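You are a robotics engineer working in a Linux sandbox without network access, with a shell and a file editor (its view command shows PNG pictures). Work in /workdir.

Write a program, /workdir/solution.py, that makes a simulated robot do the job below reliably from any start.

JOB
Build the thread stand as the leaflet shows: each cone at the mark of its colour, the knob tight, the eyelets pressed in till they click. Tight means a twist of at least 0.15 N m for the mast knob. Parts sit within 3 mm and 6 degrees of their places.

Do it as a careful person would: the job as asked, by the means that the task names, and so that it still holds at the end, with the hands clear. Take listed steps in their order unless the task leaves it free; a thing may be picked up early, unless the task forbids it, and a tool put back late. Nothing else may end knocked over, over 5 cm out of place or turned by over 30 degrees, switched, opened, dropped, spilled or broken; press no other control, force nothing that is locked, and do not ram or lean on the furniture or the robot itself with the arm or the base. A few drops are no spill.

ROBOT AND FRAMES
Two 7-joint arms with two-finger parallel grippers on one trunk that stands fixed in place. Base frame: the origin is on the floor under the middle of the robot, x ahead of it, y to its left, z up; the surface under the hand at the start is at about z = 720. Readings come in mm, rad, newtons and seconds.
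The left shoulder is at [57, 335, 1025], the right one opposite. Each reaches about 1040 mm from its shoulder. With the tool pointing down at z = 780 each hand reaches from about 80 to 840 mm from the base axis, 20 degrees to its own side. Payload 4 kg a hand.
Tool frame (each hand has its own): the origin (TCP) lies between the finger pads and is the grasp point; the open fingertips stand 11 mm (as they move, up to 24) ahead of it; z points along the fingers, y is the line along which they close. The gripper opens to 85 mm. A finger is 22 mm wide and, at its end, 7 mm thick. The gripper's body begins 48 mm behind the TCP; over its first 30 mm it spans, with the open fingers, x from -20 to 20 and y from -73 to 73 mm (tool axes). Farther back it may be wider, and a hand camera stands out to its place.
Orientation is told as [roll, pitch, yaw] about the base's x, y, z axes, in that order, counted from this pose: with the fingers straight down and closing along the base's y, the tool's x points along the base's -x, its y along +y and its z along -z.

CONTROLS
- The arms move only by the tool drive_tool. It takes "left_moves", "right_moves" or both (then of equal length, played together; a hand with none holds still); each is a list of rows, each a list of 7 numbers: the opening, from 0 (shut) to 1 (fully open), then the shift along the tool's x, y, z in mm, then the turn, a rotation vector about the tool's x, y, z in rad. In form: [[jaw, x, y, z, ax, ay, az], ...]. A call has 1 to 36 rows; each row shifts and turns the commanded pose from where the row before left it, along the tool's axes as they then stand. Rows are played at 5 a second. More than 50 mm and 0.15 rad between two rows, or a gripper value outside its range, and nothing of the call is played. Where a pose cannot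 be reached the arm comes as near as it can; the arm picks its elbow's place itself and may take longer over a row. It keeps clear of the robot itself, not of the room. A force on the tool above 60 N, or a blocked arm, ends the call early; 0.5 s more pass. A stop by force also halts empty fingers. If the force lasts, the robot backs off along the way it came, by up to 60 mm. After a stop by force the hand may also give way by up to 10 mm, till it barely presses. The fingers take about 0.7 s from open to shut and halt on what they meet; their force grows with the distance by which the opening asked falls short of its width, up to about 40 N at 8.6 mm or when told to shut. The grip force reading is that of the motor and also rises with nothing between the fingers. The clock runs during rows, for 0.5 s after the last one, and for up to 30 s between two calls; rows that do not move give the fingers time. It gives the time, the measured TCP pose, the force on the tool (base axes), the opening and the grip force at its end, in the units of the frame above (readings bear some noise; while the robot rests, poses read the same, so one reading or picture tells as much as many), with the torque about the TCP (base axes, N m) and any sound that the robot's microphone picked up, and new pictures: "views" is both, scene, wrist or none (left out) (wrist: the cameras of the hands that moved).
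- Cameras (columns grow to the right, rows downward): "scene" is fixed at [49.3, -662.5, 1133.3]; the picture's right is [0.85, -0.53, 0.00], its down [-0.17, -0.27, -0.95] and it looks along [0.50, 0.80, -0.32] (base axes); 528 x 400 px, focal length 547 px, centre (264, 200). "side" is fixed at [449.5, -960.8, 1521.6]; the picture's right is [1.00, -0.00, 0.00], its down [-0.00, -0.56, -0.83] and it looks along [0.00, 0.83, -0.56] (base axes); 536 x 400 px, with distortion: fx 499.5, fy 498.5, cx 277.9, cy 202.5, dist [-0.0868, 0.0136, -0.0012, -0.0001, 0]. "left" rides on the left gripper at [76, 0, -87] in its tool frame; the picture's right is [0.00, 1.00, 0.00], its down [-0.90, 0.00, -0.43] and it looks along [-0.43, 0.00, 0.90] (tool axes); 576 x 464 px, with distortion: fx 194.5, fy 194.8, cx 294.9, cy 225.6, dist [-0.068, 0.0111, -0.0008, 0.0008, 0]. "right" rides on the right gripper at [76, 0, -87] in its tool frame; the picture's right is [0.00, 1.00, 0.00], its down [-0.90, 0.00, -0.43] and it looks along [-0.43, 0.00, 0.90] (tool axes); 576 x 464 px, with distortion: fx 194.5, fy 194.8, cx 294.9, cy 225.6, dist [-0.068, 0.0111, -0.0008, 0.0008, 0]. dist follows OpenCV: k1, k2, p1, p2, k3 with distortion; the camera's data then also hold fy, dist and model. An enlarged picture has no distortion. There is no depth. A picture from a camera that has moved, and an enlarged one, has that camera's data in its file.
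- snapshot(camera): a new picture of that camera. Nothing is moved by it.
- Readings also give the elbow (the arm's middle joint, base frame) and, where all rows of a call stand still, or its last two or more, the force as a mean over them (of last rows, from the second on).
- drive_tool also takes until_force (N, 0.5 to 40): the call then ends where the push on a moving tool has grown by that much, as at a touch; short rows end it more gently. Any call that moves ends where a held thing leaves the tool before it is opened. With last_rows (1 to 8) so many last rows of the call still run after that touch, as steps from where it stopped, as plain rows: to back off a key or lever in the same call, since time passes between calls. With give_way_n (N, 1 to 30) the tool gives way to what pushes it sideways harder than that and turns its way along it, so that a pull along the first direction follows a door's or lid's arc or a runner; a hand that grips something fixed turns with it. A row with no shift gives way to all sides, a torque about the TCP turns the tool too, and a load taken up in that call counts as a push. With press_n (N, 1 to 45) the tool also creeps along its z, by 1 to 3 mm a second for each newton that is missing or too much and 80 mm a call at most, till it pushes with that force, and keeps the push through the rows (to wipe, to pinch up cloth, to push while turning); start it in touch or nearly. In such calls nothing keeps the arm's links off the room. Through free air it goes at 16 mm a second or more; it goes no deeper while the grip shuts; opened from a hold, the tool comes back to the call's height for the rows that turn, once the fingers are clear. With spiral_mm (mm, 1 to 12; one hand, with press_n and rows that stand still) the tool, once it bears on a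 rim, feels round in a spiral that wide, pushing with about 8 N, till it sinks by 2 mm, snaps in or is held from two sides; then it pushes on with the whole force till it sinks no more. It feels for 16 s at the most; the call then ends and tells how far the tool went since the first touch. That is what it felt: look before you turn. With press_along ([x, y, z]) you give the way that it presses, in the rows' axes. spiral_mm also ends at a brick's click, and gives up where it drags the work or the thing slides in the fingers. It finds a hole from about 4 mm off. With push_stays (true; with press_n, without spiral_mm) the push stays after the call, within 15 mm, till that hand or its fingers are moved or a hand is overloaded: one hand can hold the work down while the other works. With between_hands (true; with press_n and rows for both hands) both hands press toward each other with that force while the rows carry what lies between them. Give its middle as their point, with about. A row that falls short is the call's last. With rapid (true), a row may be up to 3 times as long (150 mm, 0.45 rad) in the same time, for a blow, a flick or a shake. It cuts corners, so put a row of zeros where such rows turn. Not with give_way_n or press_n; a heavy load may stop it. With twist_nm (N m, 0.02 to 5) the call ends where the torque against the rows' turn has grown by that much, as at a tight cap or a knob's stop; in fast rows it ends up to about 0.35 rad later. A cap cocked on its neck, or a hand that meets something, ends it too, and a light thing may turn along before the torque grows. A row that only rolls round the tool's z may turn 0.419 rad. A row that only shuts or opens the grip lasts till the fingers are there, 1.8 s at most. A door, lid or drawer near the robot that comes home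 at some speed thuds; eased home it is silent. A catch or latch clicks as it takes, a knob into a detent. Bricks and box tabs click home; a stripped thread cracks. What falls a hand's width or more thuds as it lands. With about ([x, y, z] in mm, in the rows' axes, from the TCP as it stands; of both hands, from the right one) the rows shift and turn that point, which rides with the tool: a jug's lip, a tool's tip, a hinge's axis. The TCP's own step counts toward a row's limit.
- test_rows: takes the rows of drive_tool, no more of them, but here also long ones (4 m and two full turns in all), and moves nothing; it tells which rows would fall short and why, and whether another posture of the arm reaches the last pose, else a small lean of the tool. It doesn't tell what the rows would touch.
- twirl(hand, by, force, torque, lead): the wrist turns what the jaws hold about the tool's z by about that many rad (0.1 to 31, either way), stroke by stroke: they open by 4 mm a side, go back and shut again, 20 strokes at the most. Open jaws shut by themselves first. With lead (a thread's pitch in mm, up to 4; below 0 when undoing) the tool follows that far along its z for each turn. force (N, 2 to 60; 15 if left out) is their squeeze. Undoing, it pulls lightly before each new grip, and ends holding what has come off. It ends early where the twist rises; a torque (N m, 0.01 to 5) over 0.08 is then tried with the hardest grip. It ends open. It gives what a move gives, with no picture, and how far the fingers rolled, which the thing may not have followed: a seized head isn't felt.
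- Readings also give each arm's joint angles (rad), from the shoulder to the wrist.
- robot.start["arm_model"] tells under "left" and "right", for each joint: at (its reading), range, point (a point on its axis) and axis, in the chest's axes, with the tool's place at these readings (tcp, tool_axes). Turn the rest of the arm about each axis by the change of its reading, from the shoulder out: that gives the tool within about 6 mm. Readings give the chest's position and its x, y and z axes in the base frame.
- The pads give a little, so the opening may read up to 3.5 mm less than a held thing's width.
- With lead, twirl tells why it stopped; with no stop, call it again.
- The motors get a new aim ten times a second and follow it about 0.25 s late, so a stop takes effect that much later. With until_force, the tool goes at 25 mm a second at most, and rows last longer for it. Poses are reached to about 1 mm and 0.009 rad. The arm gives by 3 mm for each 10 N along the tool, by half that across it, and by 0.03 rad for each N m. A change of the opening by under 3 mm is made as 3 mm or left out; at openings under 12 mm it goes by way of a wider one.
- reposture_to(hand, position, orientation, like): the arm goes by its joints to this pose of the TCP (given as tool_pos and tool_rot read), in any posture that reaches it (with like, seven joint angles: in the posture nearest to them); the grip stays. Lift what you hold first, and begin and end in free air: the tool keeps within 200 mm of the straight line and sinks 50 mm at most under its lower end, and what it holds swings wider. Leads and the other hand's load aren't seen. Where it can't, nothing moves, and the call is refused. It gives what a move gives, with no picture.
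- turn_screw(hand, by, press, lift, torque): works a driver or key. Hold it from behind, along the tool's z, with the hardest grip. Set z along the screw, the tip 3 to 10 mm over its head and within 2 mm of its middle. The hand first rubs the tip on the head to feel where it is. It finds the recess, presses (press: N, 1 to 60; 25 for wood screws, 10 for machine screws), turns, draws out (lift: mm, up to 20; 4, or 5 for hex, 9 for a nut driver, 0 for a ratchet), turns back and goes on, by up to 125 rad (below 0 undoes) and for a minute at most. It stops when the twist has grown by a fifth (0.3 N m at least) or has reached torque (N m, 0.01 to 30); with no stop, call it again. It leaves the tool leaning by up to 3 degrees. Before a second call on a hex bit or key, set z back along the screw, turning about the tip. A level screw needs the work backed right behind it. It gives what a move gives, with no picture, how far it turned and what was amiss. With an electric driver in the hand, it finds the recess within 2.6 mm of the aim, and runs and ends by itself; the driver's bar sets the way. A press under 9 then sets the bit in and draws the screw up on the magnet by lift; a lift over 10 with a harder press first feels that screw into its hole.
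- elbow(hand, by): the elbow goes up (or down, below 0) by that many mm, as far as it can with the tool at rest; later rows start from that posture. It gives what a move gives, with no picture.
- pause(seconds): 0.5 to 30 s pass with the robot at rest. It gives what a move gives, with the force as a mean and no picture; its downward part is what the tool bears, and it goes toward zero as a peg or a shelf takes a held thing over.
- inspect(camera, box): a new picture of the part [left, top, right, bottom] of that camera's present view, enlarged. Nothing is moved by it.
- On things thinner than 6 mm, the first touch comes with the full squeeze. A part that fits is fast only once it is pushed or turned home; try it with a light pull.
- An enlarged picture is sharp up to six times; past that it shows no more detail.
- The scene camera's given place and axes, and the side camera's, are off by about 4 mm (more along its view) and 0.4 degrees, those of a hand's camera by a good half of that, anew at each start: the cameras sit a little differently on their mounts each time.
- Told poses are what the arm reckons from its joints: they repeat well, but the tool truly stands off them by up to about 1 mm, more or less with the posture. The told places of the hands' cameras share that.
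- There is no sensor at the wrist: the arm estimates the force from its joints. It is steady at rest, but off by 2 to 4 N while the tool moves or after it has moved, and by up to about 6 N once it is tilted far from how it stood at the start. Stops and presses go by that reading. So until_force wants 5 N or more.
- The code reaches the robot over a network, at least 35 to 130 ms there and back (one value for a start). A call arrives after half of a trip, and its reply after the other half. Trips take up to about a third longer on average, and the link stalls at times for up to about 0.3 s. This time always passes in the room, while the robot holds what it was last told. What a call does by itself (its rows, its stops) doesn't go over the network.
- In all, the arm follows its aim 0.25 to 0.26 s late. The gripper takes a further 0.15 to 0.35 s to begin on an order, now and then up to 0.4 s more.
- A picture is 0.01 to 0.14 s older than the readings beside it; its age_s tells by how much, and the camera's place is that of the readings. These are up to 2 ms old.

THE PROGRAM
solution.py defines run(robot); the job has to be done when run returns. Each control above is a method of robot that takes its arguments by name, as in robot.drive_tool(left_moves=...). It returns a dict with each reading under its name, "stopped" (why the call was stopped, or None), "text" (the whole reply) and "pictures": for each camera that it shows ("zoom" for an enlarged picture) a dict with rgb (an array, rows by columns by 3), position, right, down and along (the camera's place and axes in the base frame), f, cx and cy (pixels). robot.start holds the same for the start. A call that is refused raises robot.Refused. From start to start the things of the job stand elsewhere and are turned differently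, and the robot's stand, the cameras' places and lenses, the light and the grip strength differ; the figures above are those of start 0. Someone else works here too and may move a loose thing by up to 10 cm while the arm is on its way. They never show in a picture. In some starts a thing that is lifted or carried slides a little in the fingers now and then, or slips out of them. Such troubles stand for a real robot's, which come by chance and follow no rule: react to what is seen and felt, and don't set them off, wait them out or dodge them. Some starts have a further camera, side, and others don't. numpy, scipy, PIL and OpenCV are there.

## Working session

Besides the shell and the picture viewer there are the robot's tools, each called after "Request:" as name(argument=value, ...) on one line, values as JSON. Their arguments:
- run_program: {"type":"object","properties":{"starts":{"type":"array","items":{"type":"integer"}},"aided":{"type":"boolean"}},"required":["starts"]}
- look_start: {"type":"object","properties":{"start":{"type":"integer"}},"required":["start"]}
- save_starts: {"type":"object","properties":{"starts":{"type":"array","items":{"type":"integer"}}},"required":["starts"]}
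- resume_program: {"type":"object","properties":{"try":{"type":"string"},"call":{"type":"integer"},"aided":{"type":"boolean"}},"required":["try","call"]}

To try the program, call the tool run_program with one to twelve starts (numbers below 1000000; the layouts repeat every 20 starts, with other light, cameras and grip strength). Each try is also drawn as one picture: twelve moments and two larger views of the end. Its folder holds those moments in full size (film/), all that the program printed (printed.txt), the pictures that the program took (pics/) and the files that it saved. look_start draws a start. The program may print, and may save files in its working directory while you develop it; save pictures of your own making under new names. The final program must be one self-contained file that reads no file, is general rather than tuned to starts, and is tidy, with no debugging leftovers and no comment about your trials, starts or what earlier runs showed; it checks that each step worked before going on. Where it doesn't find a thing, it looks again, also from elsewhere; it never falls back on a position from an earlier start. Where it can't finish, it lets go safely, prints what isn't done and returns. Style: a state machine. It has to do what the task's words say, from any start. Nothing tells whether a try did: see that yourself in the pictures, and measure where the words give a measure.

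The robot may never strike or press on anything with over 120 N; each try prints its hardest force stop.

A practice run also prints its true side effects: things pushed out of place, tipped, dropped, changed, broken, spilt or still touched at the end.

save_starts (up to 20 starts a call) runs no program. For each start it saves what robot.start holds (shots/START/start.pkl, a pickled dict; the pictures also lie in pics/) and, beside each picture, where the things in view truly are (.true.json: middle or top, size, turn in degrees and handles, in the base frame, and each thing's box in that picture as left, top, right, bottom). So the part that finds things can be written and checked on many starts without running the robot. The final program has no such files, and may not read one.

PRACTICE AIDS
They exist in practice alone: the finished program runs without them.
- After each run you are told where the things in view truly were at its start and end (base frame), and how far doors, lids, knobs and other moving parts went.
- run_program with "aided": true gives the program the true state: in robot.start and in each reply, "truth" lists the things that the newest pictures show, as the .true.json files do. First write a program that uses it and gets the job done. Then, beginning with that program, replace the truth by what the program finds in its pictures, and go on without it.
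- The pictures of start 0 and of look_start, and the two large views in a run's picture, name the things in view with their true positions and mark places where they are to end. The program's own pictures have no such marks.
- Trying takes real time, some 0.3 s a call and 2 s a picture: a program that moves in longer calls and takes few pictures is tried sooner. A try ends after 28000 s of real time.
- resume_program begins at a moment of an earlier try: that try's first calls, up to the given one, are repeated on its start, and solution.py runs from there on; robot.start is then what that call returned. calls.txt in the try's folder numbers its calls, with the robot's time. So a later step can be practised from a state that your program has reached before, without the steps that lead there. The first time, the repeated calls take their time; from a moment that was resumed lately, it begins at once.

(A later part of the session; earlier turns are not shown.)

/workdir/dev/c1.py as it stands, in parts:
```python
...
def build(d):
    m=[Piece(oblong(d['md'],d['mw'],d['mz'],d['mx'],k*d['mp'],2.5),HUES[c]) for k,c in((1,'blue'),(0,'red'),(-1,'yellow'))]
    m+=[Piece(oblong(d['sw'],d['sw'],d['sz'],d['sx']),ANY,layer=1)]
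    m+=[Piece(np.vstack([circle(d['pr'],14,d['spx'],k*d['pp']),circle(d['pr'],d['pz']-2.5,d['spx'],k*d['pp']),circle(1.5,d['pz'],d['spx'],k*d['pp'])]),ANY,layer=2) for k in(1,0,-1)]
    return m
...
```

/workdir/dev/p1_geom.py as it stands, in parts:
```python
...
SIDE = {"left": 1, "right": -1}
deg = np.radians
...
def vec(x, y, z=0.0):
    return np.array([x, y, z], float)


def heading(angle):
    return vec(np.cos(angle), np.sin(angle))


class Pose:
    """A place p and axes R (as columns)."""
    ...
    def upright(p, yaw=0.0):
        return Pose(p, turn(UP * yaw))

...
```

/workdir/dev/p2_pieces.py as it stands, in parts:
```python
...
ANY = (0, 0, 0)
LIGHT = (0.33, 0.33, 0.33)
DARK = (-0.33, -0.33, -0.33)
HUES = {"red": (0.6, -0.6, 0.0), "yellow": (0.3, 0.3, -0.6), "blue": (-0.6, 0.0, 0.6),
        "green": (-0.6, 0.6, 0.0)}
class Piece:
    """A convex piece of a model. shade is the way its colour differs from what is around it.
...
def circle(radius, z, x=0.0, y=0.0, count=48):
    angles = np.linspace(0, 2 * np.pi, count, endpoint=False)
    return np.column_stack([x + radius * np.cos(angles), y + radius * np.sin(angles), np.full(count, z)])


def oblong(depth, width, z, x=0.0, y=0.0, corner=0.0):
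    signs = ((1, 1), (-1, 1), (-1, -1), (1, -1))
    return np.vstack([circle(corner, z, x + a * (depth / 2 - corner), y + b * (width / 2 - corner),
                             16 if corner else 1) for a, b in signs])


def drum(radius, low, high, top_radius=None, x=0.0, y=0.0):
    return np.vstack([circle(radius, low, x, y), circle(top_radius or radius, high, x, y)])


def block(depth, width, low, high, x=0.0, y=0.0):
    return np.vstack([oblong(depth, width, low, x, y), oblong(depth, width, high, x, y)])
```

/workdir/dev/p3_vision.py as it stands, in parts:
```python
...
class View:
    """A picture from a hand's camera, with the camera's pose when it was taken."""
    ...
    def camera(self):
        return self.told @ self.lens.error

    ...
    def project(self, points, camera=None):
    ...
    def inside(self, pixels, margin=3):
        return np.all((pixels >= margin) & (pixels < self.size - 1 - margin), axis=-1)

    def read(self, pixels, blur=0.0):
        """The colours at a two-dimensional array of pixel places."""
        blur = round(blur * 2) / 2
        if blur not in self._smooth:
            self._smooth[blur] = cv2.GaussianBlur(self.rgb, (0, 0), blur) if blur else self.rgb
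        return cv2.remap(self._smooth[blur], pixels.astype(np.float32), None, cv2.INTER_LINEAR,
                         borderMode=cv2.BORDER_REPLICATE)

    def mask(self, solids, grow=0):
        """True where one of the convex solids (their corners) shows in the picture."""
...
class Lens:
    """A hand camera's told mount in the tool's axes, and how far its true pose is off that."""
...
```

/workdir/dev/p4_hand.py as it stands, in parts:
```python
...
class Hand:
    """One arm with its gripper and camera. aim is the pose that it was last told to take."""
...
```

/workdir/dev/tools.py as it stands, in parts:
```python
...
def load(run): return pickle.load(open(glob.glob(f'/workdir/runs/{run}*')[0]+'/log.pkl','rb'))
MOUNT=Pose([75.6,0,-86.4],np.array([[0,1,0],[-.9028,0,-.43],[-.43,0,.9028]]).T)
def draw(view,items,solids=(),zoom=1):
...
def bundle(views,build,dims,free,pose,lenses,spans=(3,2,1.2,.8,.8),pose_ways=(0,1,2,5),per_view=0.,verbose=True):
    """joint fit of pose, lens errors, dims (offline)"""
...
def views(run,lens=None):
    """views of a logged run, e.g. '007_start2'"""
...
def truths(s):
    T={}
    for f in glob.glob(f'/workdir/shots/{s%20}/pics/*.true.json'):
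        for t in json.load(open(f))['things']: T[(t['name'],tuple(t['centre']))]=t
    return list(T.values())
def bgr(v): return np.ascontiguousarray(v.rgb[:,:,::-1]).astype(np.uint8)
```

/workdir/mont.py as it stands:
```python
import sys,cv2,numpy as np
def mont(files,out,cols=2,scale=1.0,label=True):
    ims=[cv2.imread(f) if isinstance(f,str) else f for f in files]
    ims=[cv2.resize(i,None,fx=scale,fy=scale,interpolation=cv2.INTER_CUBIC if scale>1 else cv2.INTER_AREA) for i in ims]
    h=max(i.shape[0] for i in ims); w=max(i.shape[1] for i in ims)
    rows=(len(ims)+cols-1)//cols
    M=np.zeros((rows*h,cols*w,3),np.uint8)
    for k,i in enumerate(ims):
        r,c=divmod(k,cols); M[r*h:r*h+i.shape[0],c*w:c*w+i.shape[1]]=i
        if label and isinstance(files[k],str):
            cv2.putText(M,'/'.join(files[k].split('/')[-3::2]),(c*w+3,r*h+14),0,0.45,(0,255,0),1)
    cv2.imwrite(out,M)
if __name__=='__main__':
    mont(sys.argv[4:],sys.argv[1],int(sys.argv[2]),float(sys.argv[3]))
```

View /workdir/start0/pics/000_scene.png

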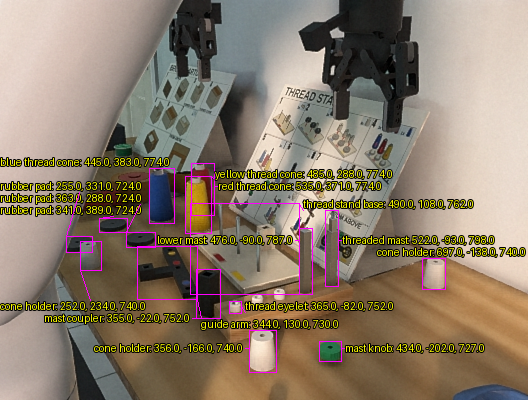

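```bash
cd /workdir/dev; cat > c2.py <<'E'
from tools import *
L=load('003')
print([ (i,e.get('tag'),e['hand'],e['pic']['rgb'].shape[:2],round(e['pic']['f'])) for i,e in enumerate(L)])
print(L[17].keys())
mont([np.ascontiguousarray(L[i]['pic']['rgb'][:,:,::-1]) for i in (17,18,19,21,22,23,24,26,29,36,38,20)],'/tmp/m.png',4,0.75)
for t in truths(2): print(t['name'],t['centre'],t['yaw'])
E
python3 c2.py
```

```text
[(0, 'ov', 'right', (464, 576), 194), (1, 'base', 'right', (464, 576), 194), (2, 'base', 'right', (461, 576), 393), (3, 'socket', 'right', (461, 576), 1126), (4, 'spindle', 'right', (461, 576), 1154), (5, 'arm', 'right', (461, 576), 409), (6, 'base', 'right', (464, 576), 194), (7, 'base', 'right', (461, 576), 380), (8, 'socket', 'right', (461, 576), 1101), (9, 'spindle', 'right', (461, 576), 1132), (10, 'arm', 'right', (461, 576), 404), (11, 'base', 'right', (464, 576), 194), (12, 'base', 'right', (461, 576), 376), (13, 'socket', 'right', (461, 576), 1107), (14, 'spindle', 'right', (461, 576), 1135), (15, 'arm', 'right', (461, 576), 402), (16, '', 'right', (464, 576), 194), (17, 'arm', 'right', (461, 576), 370), (18, 'hub', 'right', (461, 576), 1139), (19, 'hole', 'right', (461, 576), 1084), (20, '', 'right', (464, 576), 194), (21, 'eyelets', 'right', (461, 576), 804), (22, 'coupler', 'right', (461, 576), 974), (23, 'holder', 'right', (461, 576), 1023), (24, 'mastfoot', 'right', (461, 576), 1106), (25, '', 'right', (464, 576), 194), (26, 'masts', 'right', (461, 576), 993), (27, 'knob', 'right', (461, 576), 1128), (28, '', 'right', (464, 576), 194), (29, 'knob', 'right', (461, 576), 1143), (30, 'scene', 'scene', (400, 528), 3281), (31, 'scene', 'scene', (400, 528), 3297), (32, 'scene', 'scene', (400, 528), 3281), (33, 'scene', 'scene', (400, 528), 3297), (34, 'scene',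 'scene', (400, 528), 3281), (35, '', 'left', (464, 576), 194), (36, 'pad', 'left', (461, 576), 1079), (37, '', 'left', (464, 576), 194), (38, 'cone', 'left', (461, 576), 957)]
dict_keys(['tag', 'hand', 'pic', 'pose', 'width', 'truth'])
thread stand base [495.0, -74.0, 762.0] -88.0
rubber pad [336.0, 178.0, 724.0] 177.0
cone holder [299.0, -353.0, 740.0] -132.0
blue thread cone [438.0, 163.0, 774.0] -110.0
rubber pad [332.0, 72.0, 724.0] 126.0
cone holder [274.0, -156.0, 740.0] -126.0
red thread cone [531.0, 177.0, 774.0] -93.0
rubber pad [253.0, 167.0, 724.0] 23.0
cone holder [303.0, -275.0, 740.0] -94.0
yellow thread cone [549.0, 99.0, 774.0] -89.0
lower mast [502.0, -300.0, 787.0] -104.0
mast coupler [371.0, -213.0, 752.0] -115.0
threaded mast [547.0, -311.0, 798.0] -104.0
guide arm [362.0, -82.0, 730.0] -91.0
mast knob [580.0, -400.0, 727.0] 26.0
thread eyelet [393.0, -274.0, 752.0] -104.0
```

View /tmp/m.png

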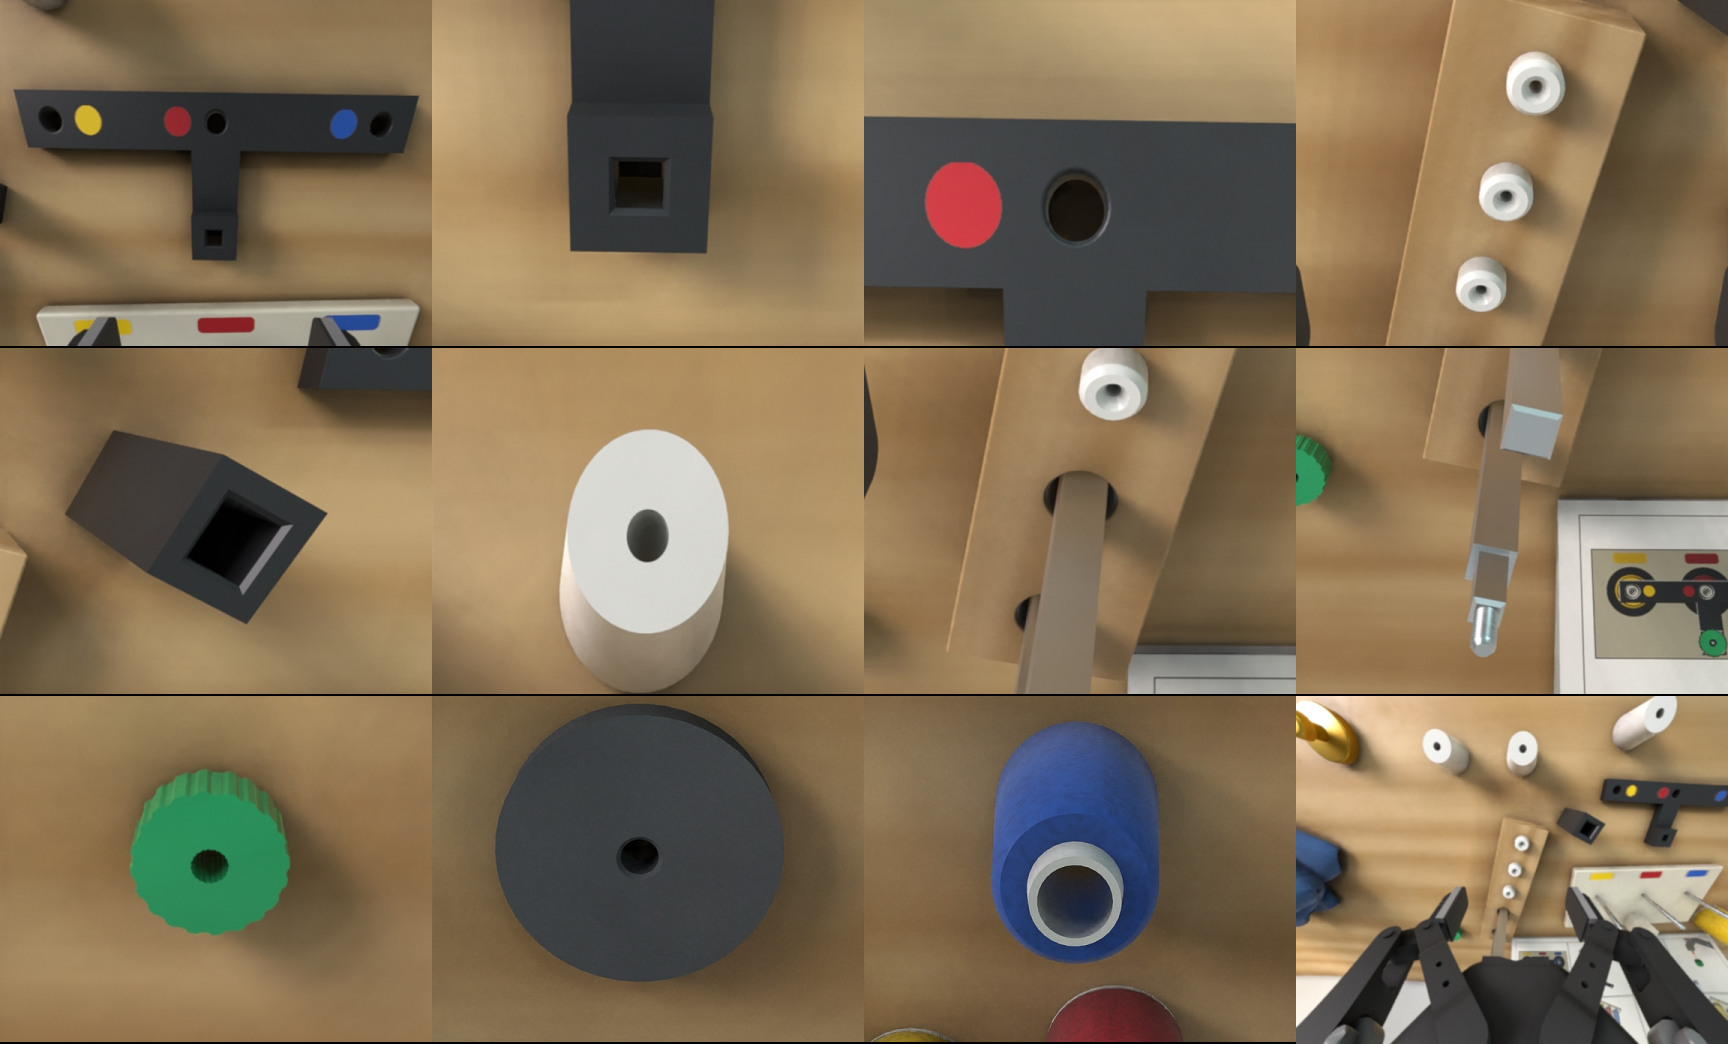

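```bash
cd /workdir/dev; cat > c2.py <<'E'
from tools import *
L=load('003')
E=pickle.load(open('lens2.pkl','rb'))
lens={h:Lens(MOUNT) for h in E}
for h in E: lens[h].error=Pose(*E[h])
V=[View(e['pic'],lens.get(e['hand'],Lens(MOUNT))) for e in L]
out=[]
def go(name,idx,build,D,free,pose,ways=(0,1,5),spans=(4,3,2,1,.7,.5),show=None):
    print('==',name)
    vs=[V[i] for i in idx]
    pose,_=bundle(vs,build,D,[],pose,[],spans=spans[:3],pose_ways=ways,verbose=False)
    pose,D=bundle(vs,build,D,free,pose,[],spans=spans[1:],pose_ways=ways)
    for i in show or idx[:1]: out.append(draw(V[i],[(build(D),pose)]))
    return pose,D
def arm(d):
    m=[Piece(block(d['bw'],d['bl'],0,d['bh'],-d['reach']),DARK,0),Piece(block(d['reach'],d['sw'],0,d['bh'],-d['reach']/2),DARK,0),Piece(block(d['hw'],d['hw'],0,d['hh']),DARK,0)]
    m+=[Piece(circle(d['dr'],d['bh'],-d['reach'],y),HUES[c],1) for y,c in((d['yb'],'blue'),(d['yr'],'red'),(d['yy'],'yellow'))]
    m+=[Piece(circle(d['hr'],d['bh'],-d['reach'],k*d['p']),ANY,1) for k in(1,0,-1)]
    m+=[Piece(oblong(d['sq'],d['sq'],d['hh']),ANY,1)]
    return m
go('arm',[17,18,19,5,10,15],arm,dict(bw=24,bl=184,bh=12,reach=54,sw=24,hw=24,hh=20,dr=6,yb=61,yr=-17,yy=-61,hr=5.5,p=78,sq=10.5),['bw','bl','bh','reach','sw','hw','hh','dr','yb','yr','yy','hr','p','sq'],Pose.upright([389,-82.5,720],deg(-1)),show=[17,18,19])
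go('coupler',[22],lambda d:[Piece(block(d['w'],d['w'],0,64),DARK),Piece(oblong(d['h'],d['h'],64),ANY,1)],dict(w=23,h=15),['w','h'],Pose.upright([371,-213,720],deg(-115)))
go('holder',[23],lambda d:[Piece(drum(d['r'],0,40,d['t']),LIGHT),Piece(circle(d['t'],40),ANY,1),Piece(circle(d['h'],40),DARK,1)],dict(r=17,t=13,h=3.5),['r','t','h'],Pose.upright([299,-353,720]) if 0 else Pose.upright([274,-156,720]),(0,1))
go('knob',[29,27],lambda d:[Piece(drum(d['r'],0,15),HUES['green']),Piece(circle(d['h'],15),DARK,1)],dict(r=13.7,h=3),['r','h'],Pose.upright([580,-400,720]),(0,1))
go('pad',[36],lambda d:[Piece(drum(d['r'],0,d['t']),DARK),Piece(circle(d['h'],d['t']),DARK,1)],dict(r=27,t=8.6,h=3.5),['r','h'],Pose.upright([336,178,720]),(0,1))
go('cone',[38],lambda d:[Piece(drum(d['r'],d['z0'],d['z1'],d['t']),HUES['blue']),Piece(drum(d['a'],d['z1'],108,d['b']),LIGHT,1),Piece(circle(d['c'],108),DARK,2)],dict(r=27,t=18,z0=5,z1=100,a=11.5,b=11,c=8.5),['r','t','b','c'],Pose.upright([438,163,720]),(0,1))
go('eyelet',[21],lambda d:[p for k in range(3) for p in(Piece(drum(d['r'],32,d['z'],x=k*d['p']),LIGHT),Piece(circle(d['h'],42,k*d['p']),DARK,1))],dict(r=8,z=41,p=35,h=2),['r','p','h'],Pose.upright([393,-274,720],deg(-14)))
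mont(out,'/tmp/m.png',3,1)
E
python3 c2.py
```

```text
== arm
pose [389.725 -83.421 720.   ] -0.7494285718069913 med px [0.29 0.48 0.44 0.53 0.49 0.36]
{'bw': 23.77, 'bl': 184.17, 'bh': 10.2, 'reach': 54.29, 'sw': 24.08, 'hw': 24.2, 'hh': 19.69, 'dr': 6.1, 'yb': 60.32, 'yr': -18.24, 'yy': -60.21, 'hr': 5.07, 'p': 78.06, 'sq': 7.98}
== coupler
pose [ 371.543 -213.309  720.   ] -115.49753875606143 med px [0.13]
{'w': 23.03, 'h': 14.41}
== holder
pose [ 274. -156.  720.] -0.0 med px [0]
{'r': 17.0, 't': 13.0, 'h': 3.5}
== knob
pose [ 580.761 -400.939  720.   ] -0.0 med px [1.08 0.46]
{'r': 13.75, 'h': 3.27}
== pad
pose [335.976 177.054 720.   ] -0.0 med px [0.34]
{'r': 27.07, 'h': 3.55}
== cone
pose [438.411 162.532 720.   ] -0.0 med px [0.17]
{'r': 26.85, 't': 16.99, 'b': 9.38, 'c': 7.61}
== eyelet
pose [ 393.594 -275.043  720.   ] -13.729834266438921 med px [0.49]
{'r': 7.88, 'p': 34.92, 'h': 1.25}
```

View /tmp/m.png

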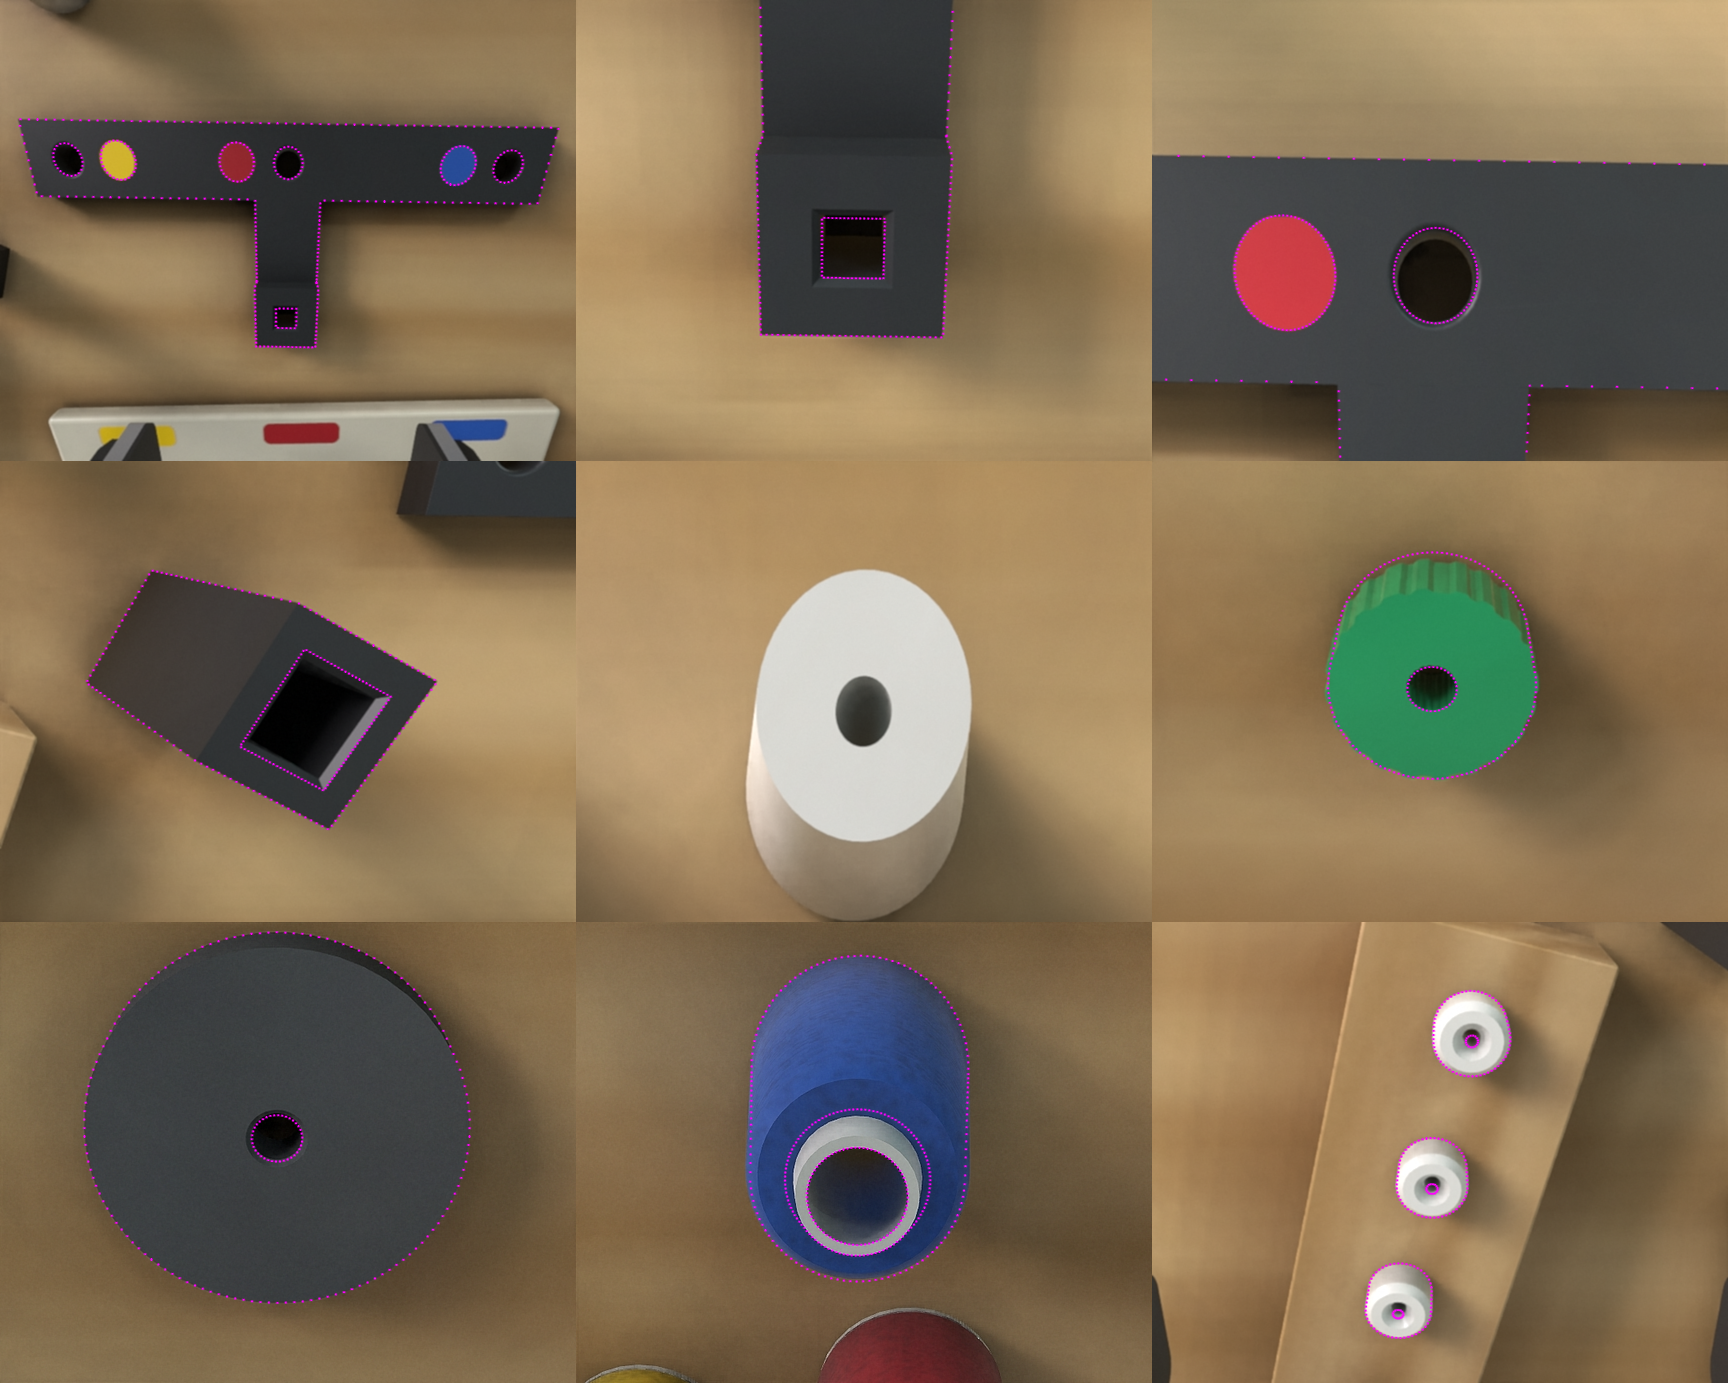

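```bash
cd /workdir/dev; cat > c3.py <<'E'
from tools import *
L=load('003')
E=pickle.load(open('lens2.pkl','rb'))
lens={h:Lens(MOUNT) for h in E}
for h in E: lens[h].error=Pose(*E[h])
V=[View(e['pic'],lens.get(e['hand'],Lens(MOUNT))) for e in L]
out=[]
def go(name,idx,build,D,free,pose,ways=(0,1,5),spans=(4,3,2,1,.7,.5),show=None):
    print('==',name)
    vs=[V[i] for i in idx]
    pose,_=bundle(vs,build,D,[],pose,[],spans=spans[:3],pose_ways=ways,verbose=False)
    pose,D=bundle(vs,build,D,free,pose,[],spans=spans[1:],pose_ways=ways)
    for i in show or idx[:1]: out.append(draw(V[i],[(build(D),pose)]))
    return pose,D
go('holder',[23],lambda d:[Piece(drum(d['r'],0,40,d['t']),LIGHT),Piece(circle(d['t'],40),ANY,1),Piece(circle(d['h'],40),DARK,1)],dict(r=17,t=13,h=3.5),['r','t','h'],Pose.upright([303,-275,720]),(0,1))
mont(out+[bgr(V[i]) for i in (30,31,32,33,34)],'/tmp/m.png',3,1)
E
python3 c3.py
```

```text
== holder
pose [ 303.421 -275.309  720.   ] -0.0 med px [0.15]
{'r': 17.3, 't': 13.28, 'h': 3.44}
```

View /tmp/m.png

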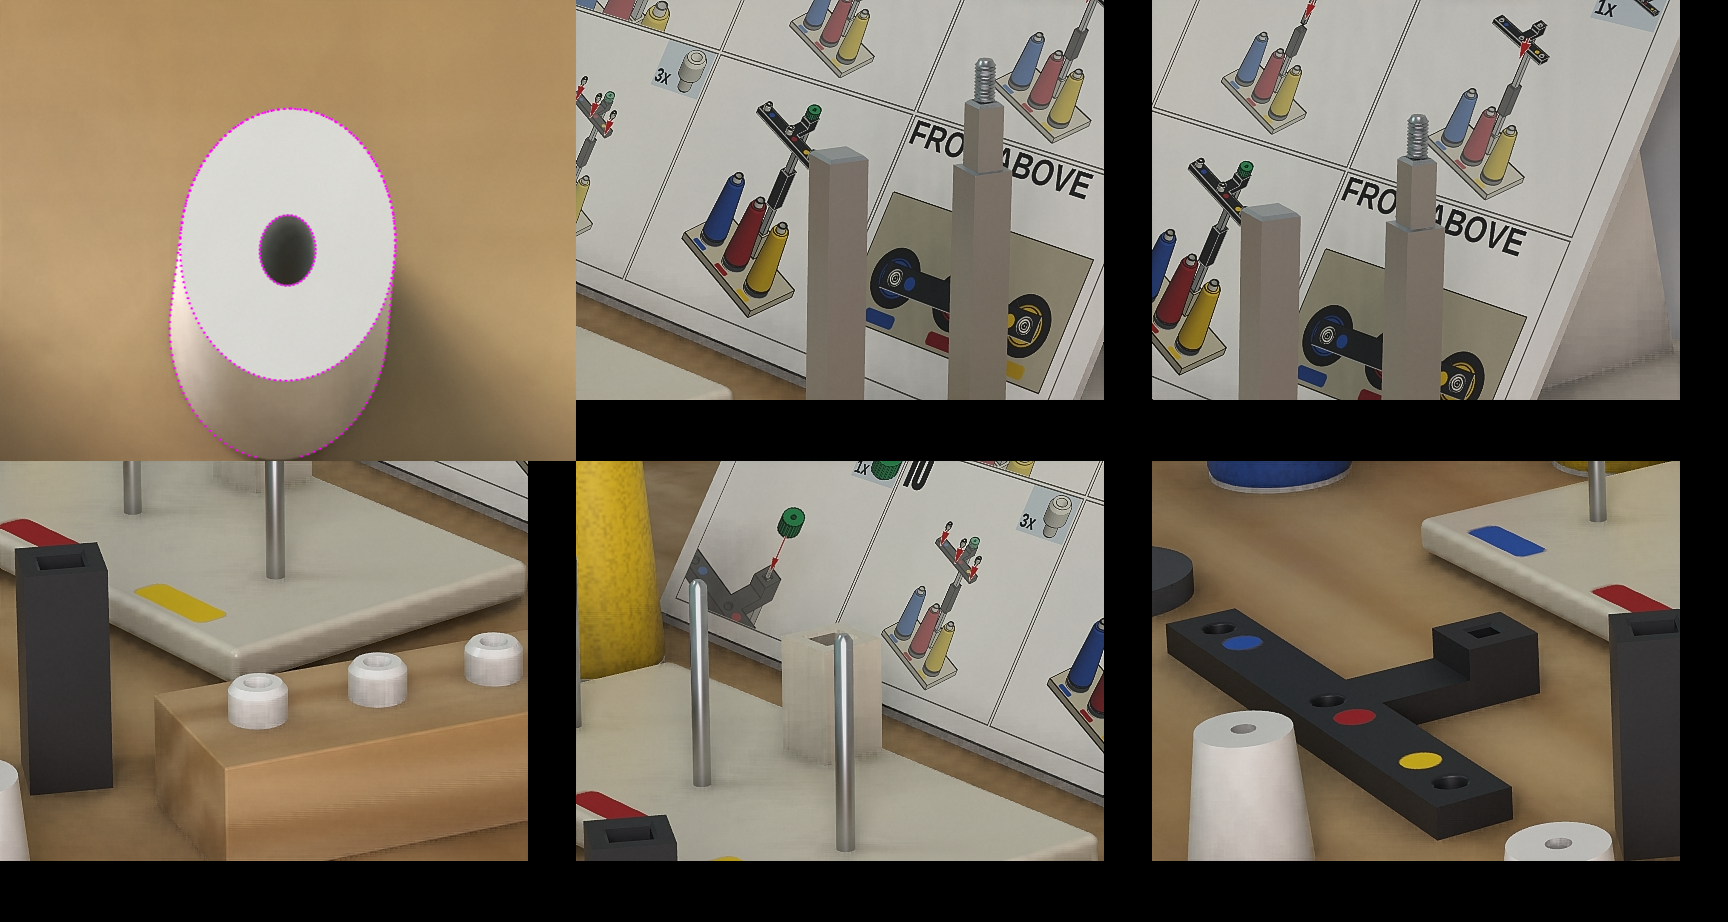

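```bash
cd /workdir/dev; cat > c4.py <<'E'
from tools import *
for s in range(20):
    st=pickle.load(open(f'/workdir/shots/{s}/start.pkl','rb'))
    class R: start=st
    H={h:Hand(R,h,dict(st)) for h in SIDE}
    b=[t for t in truths(s) if 'base' in t['name']][0]
    print(s,b['centre'][:2],b['yaw'],*[H[h].lens.mount.p.round(1) for h in H],[int(H[h].pose.p[2]) for h in H])
out=[]
for r in ('007_start10','007_start15'):
    V=views(r); out+=[bgr(v) for v in V if v.tag=='survey']
mont(out,'/tmp/m.png',3,.9)
E
python3 c4.py
```

```text
0 [490.0, 108.0] -95.0 [ 75.8   0.4 -86. ] [ 76.3   0.7 -86.7] [1033, 1010]
1 [588.0, -80.0] -90.0 [ 76.6   0.5 -86. ] [ 76.3   0.  -86.9] [997, 1047]
2 [495.0, -74.0] -88.0 [ 75.6  -0.5 -86.1] [ 74.8  -0.6 -86.5] [1035, 986]
3 [498.0, 72.0] -90.0 [ 75.9   0.8 -86.1] [ 76.4   0.5 -86.7] [995, 1007]
4 [540.0, -36.0] -88.0 [ 76.3  -0.5 -86.3] [ 75.9  -0.7 -86.8] [990, 1039]
5 [500.0, 80.0] -87.0 [ 76.   -0.1 -86.5] [ 76.2  -0.3 -86.5] [1068, 1034]
6 [525.0, 133.0] -89.0 [ 75.7   0.6 -86.4] [ 76.    0.7 -86.5] [1011, 1045]
7 [486.0, 56.0] -91.0 [ 74.8   0.1 -86. ] [ 74.9   0.6 -86.3] [1082, 997]
8 [506.0, 22.0] -96.0 [ 76.4  -0.2 -86.3] [ 76.2  -0.4 -86.6] [1010, 1070]
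9 [553.0, 60.0] -91.0 [ 76.    0.2 -86.5] [ 76.3  -0.  -86.7] [1027, 1053]
10 [638.0, 70.0] -90.0 [ 75.9  -0.7 -86. ] [ 75.3  -0.6 -86.7] [1044, 984]
11 [480.0, -71.0] -90.0 [ 76.    0.8 -86.3] [ 76.5   0.4 -86.6] [1074, 1014]
12 [593.0, 120.0] -100.0 [ 75.4   0.3 -86.1] [ 75.7   1.  -86.9] [999, 1019]
13 [596.0, -90.0] -88.0 [ 76.1  -0.7 -86.1] [ 75.5  -0.7 -86.3] [995, 1064]
14 [498.0, 14.0] -93.0 [ 74.9  -0.  -86.1] [ 74.7   0.8 -86.5] [1053, 1067]
15 [653.0, 106.0] -88.0 [ 76.6  -0.2 -85.9] [ 76.3  -0.9 -86.6] [1020, 982]
16 [461.0, 58.0] -90.0 [ 75.5   0.3 -86. ] [ 75.7   0.8 -86.7] [1051, 1009]
17 [475.0, -39.0] -88.0 [ 75.6   0.6 -85.8] [ 76.2   0.7 -86.5] [985, 992]
18 [546.0, 20.0] -91.0 [ 75.1   0.3 -86.2] [ 75.3   0.6 -86.8] [1063, 1022]
19 [494.0, 25.0] -95.0 [ 75.3   0.3 -86.3] [ 75.4   0.5 -86.7] [990, 1069]
```

View /tmp/m.png

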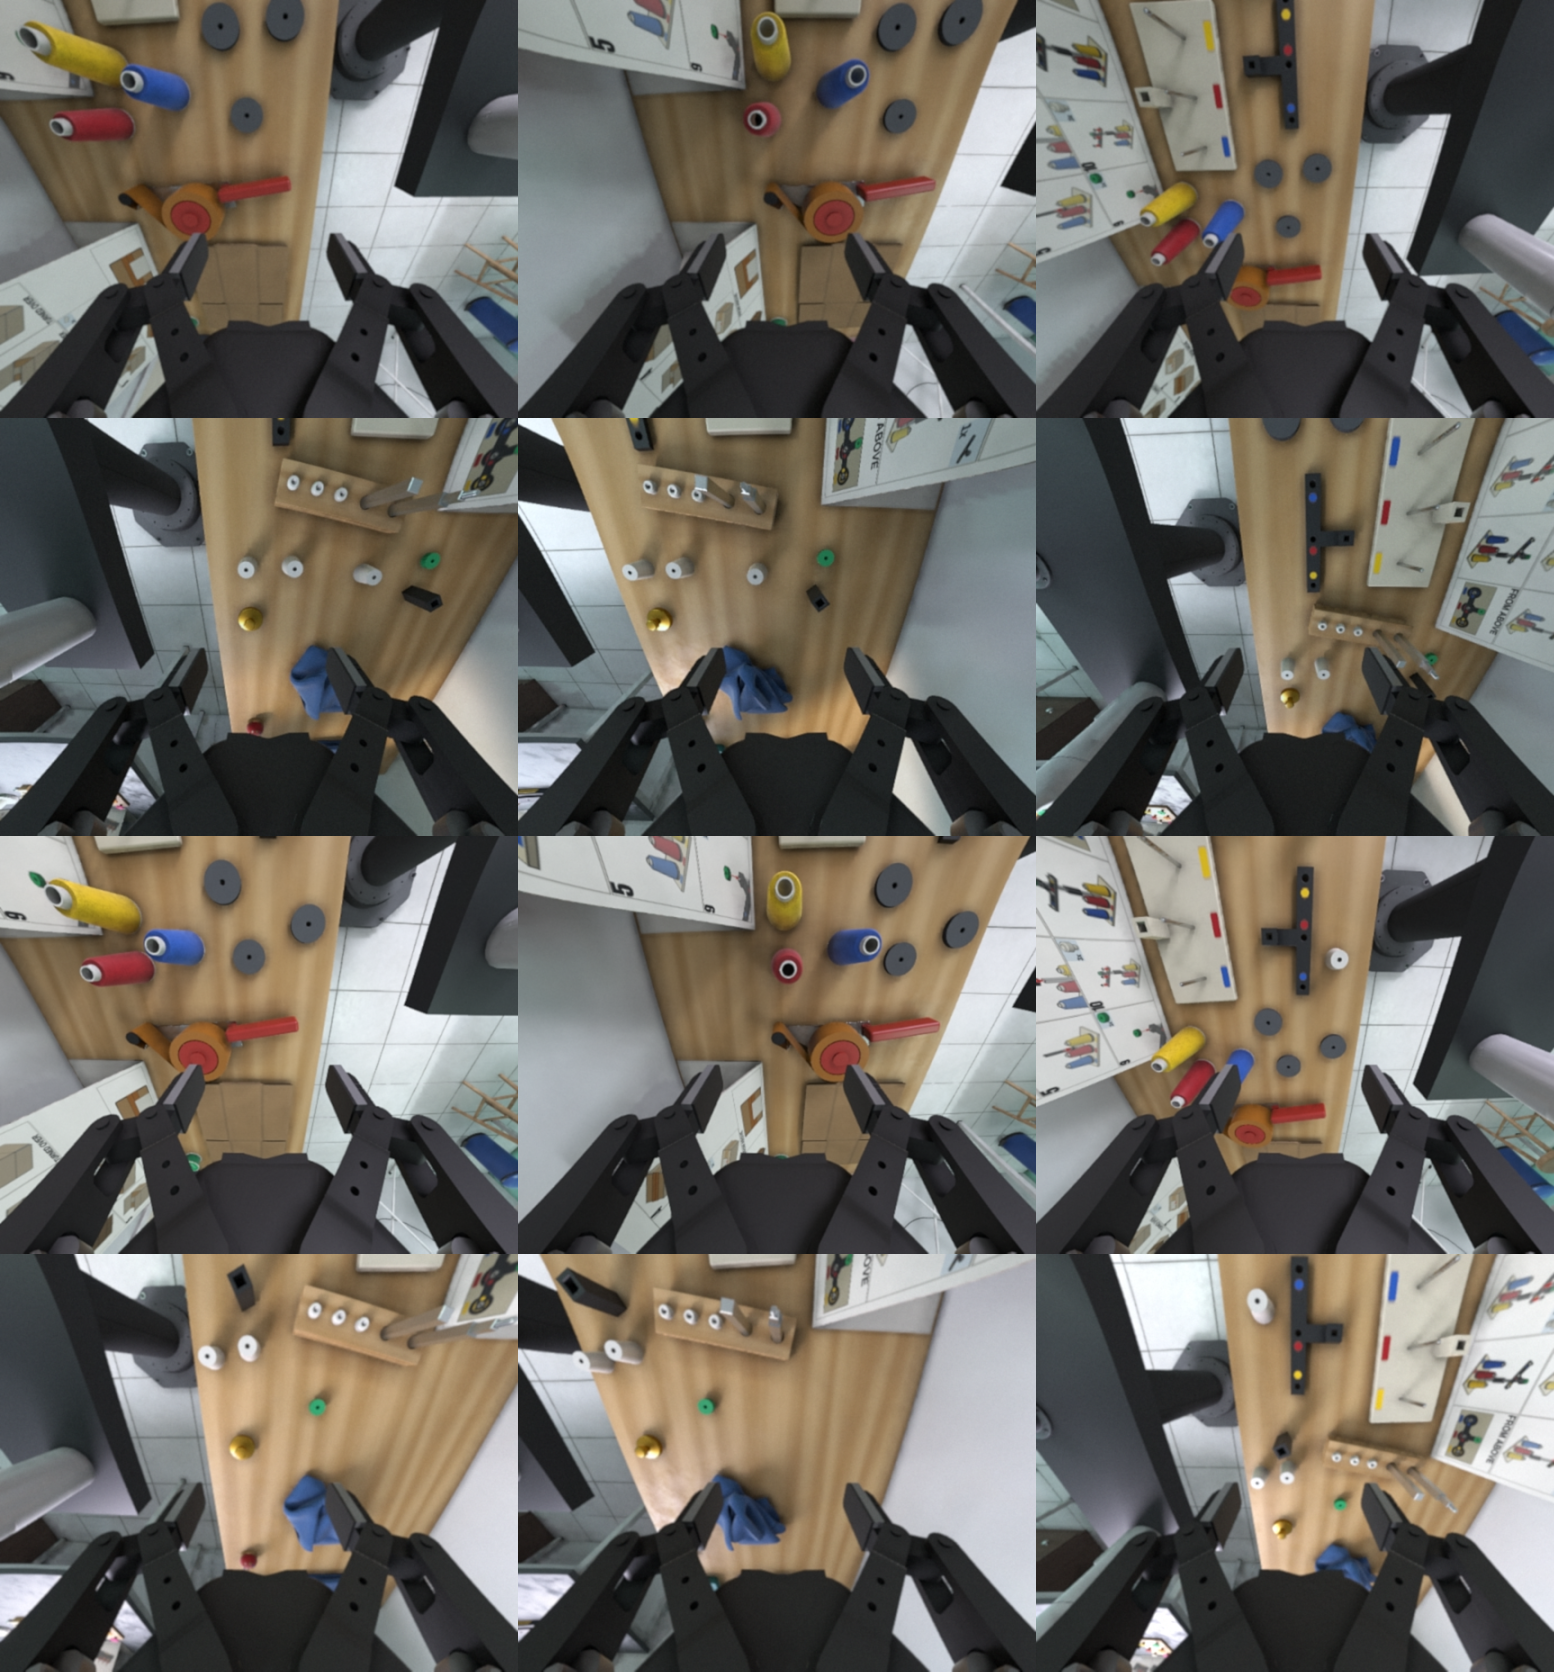

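```bash
cd /workdir/dev; cat >> tools.py <<'E'
def basepose(s):
    b=[t for t in truths(s) if 'base' in t['name']][0]; y=deg(b['yaw']+90)
    return Pose.upright(vec(*b['centre'][:2],720)-10.5*heading(y),y)
def ortho(vs,pose,z=0,ext=(-350,400,-550,550),step=1.5):
    X,Y=np.meshgrid(np.arange(ext[1],ext[0],-step),np.arange(ext[3],ext[2],-step),indexing='ij')
    P=pose(np.stack([X,Y,np.full_like(X,z)],-1)); best=np.full(X.shape,1e9); im=np.zeros(X.shape+(3,),np.uint8)
    for v in vs:
        u=v.project(P); c=np.clip(u,0,v.size-1).astype(int); ok=v.inside(u)&~v.mask(v.hand_shape,2)[c[...,1],c[...,0]]
        d=np.where(ok,np.linalg.norm((P-v.camera.p)[...,:2],axis=-1),1e9); m=d<best; best[m]=d[m]; im[m]=v.read(u)[m][:,::-1]
    return im
E
cat > c4.py <<'E'
from tools import *
out=[]
for s in (0,10,12,16):
    V=views(f'00[678]_start{s}'); b=basepose(s)
    im=ortho([v for v in V if v.tag=='survey'],Pose(b.p))
    for x in range(-300,400,100): cv2.line(im,(0,int((400-x)/1.5)),(12,int((400-x)/1.5)),(0,0,255),1); cv2.putText(im,str(x),(14,int((400-x)/1.5)+4),0,.4,(0,0,255))
    for y in range(-500,600,100): cv2.line(im,(int((550-y)/1.5),0),(int((550-y)/1.5),12),(0,0,255),1); cv2.putText(im,str(y),(int((550-y)/1.5)-10,24),0,.4,(0,0,255))
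    out.append(im)
mont(out,'/tmp/m.png',2,1)
E
python3 c4.py
```

```text
(no output)
```

View /tmp/m.png

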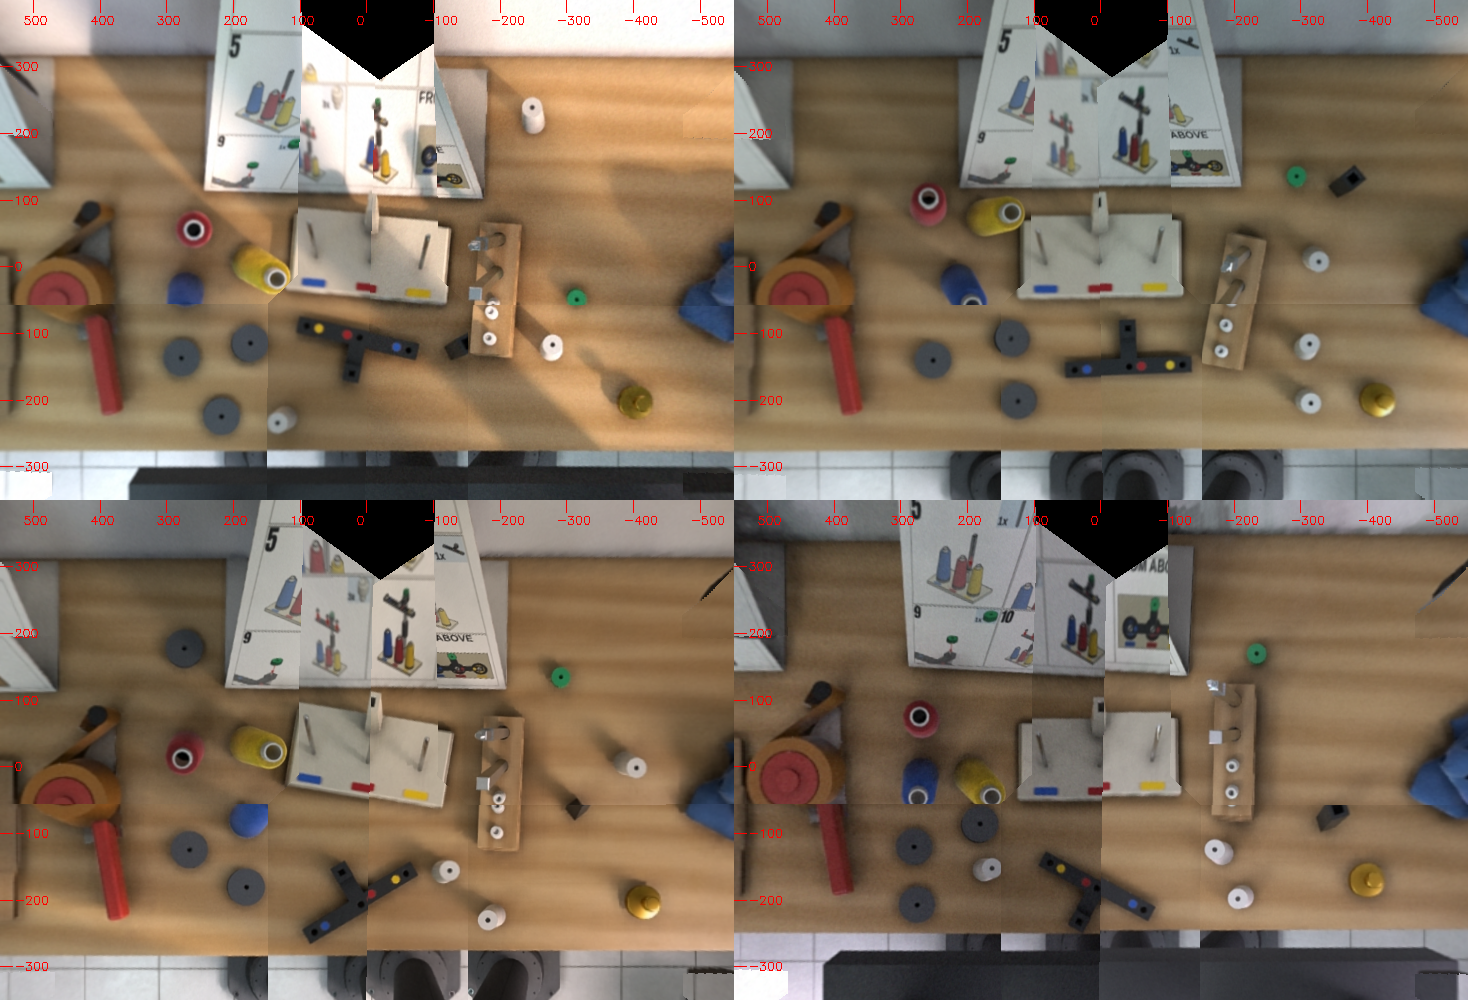

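```bash
cd /workdir/dev; cat > c4.py <<'E'
from tools import *
out=[]
for s,x,y in ((10,120,0),(12,118,3)):
    V=views(f'00[678]_start{s}'); b=basepose(s)
    st=pickle.load(open(f'/workdir/shots/{s}/start.pkl','rb'))
    V=[v for v in V if v.tag in('survey','start')]
    S=[View(st['pictures'][c],Lens(Pose())) for c in('scene','side') if c in st['pictures']]
    def build(d):
        w=d['w']/2
        return [Piece([[a*d['back']+t,k*w,a*d['h']+2] for a in(0,1) for k in(1,-1) for t in(0,.1)],LIGHT)]
    pose=Pose(b.p+vec(x,y)); D=dict(w=420,back=125,h=270)
    pose,D=bundle(V+S,build,D,['w','back','h'],pose,[],spans=(15,10,8,5,3))
    out+=[draw(v,[(build(D),pose)]) for v in (V[0],V[3],S[0])]
mont(out,'/tmp/m.png',3,1)
E
python3 c4.py
```

```text
Traceback (most recent call last):
  File "/workdir/dev/c4.py", line 12, in <module>
    pose,D=bundle(V+S,build,D,['w','back','h'],pose,[],spans=(15,10,8,5,3))
           ~~~~~~^^^^^^^^^^^^^^^^^^^^^^^^^^^^^^^^^^^^^^^^^^^^^^^^^^^^^^^^^^
  File "/workdir/dev/tools.py", line 65, in bundle
    r=least_squares(f,np.zeros(n),loss='cauchy',max_nfev=8)
  File "/workdir/dev/tools.py", line 57, in f
    m=((e.view.project(P(e.points+e.dP@dd),t0.nudged(oo)@er)-e.found)*e.normals).sum(1)
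                         ~~~~~~~~^~~~~~~~
ValueError: operands could not be broadcast together with shapes (6,3) (0,3) 
```

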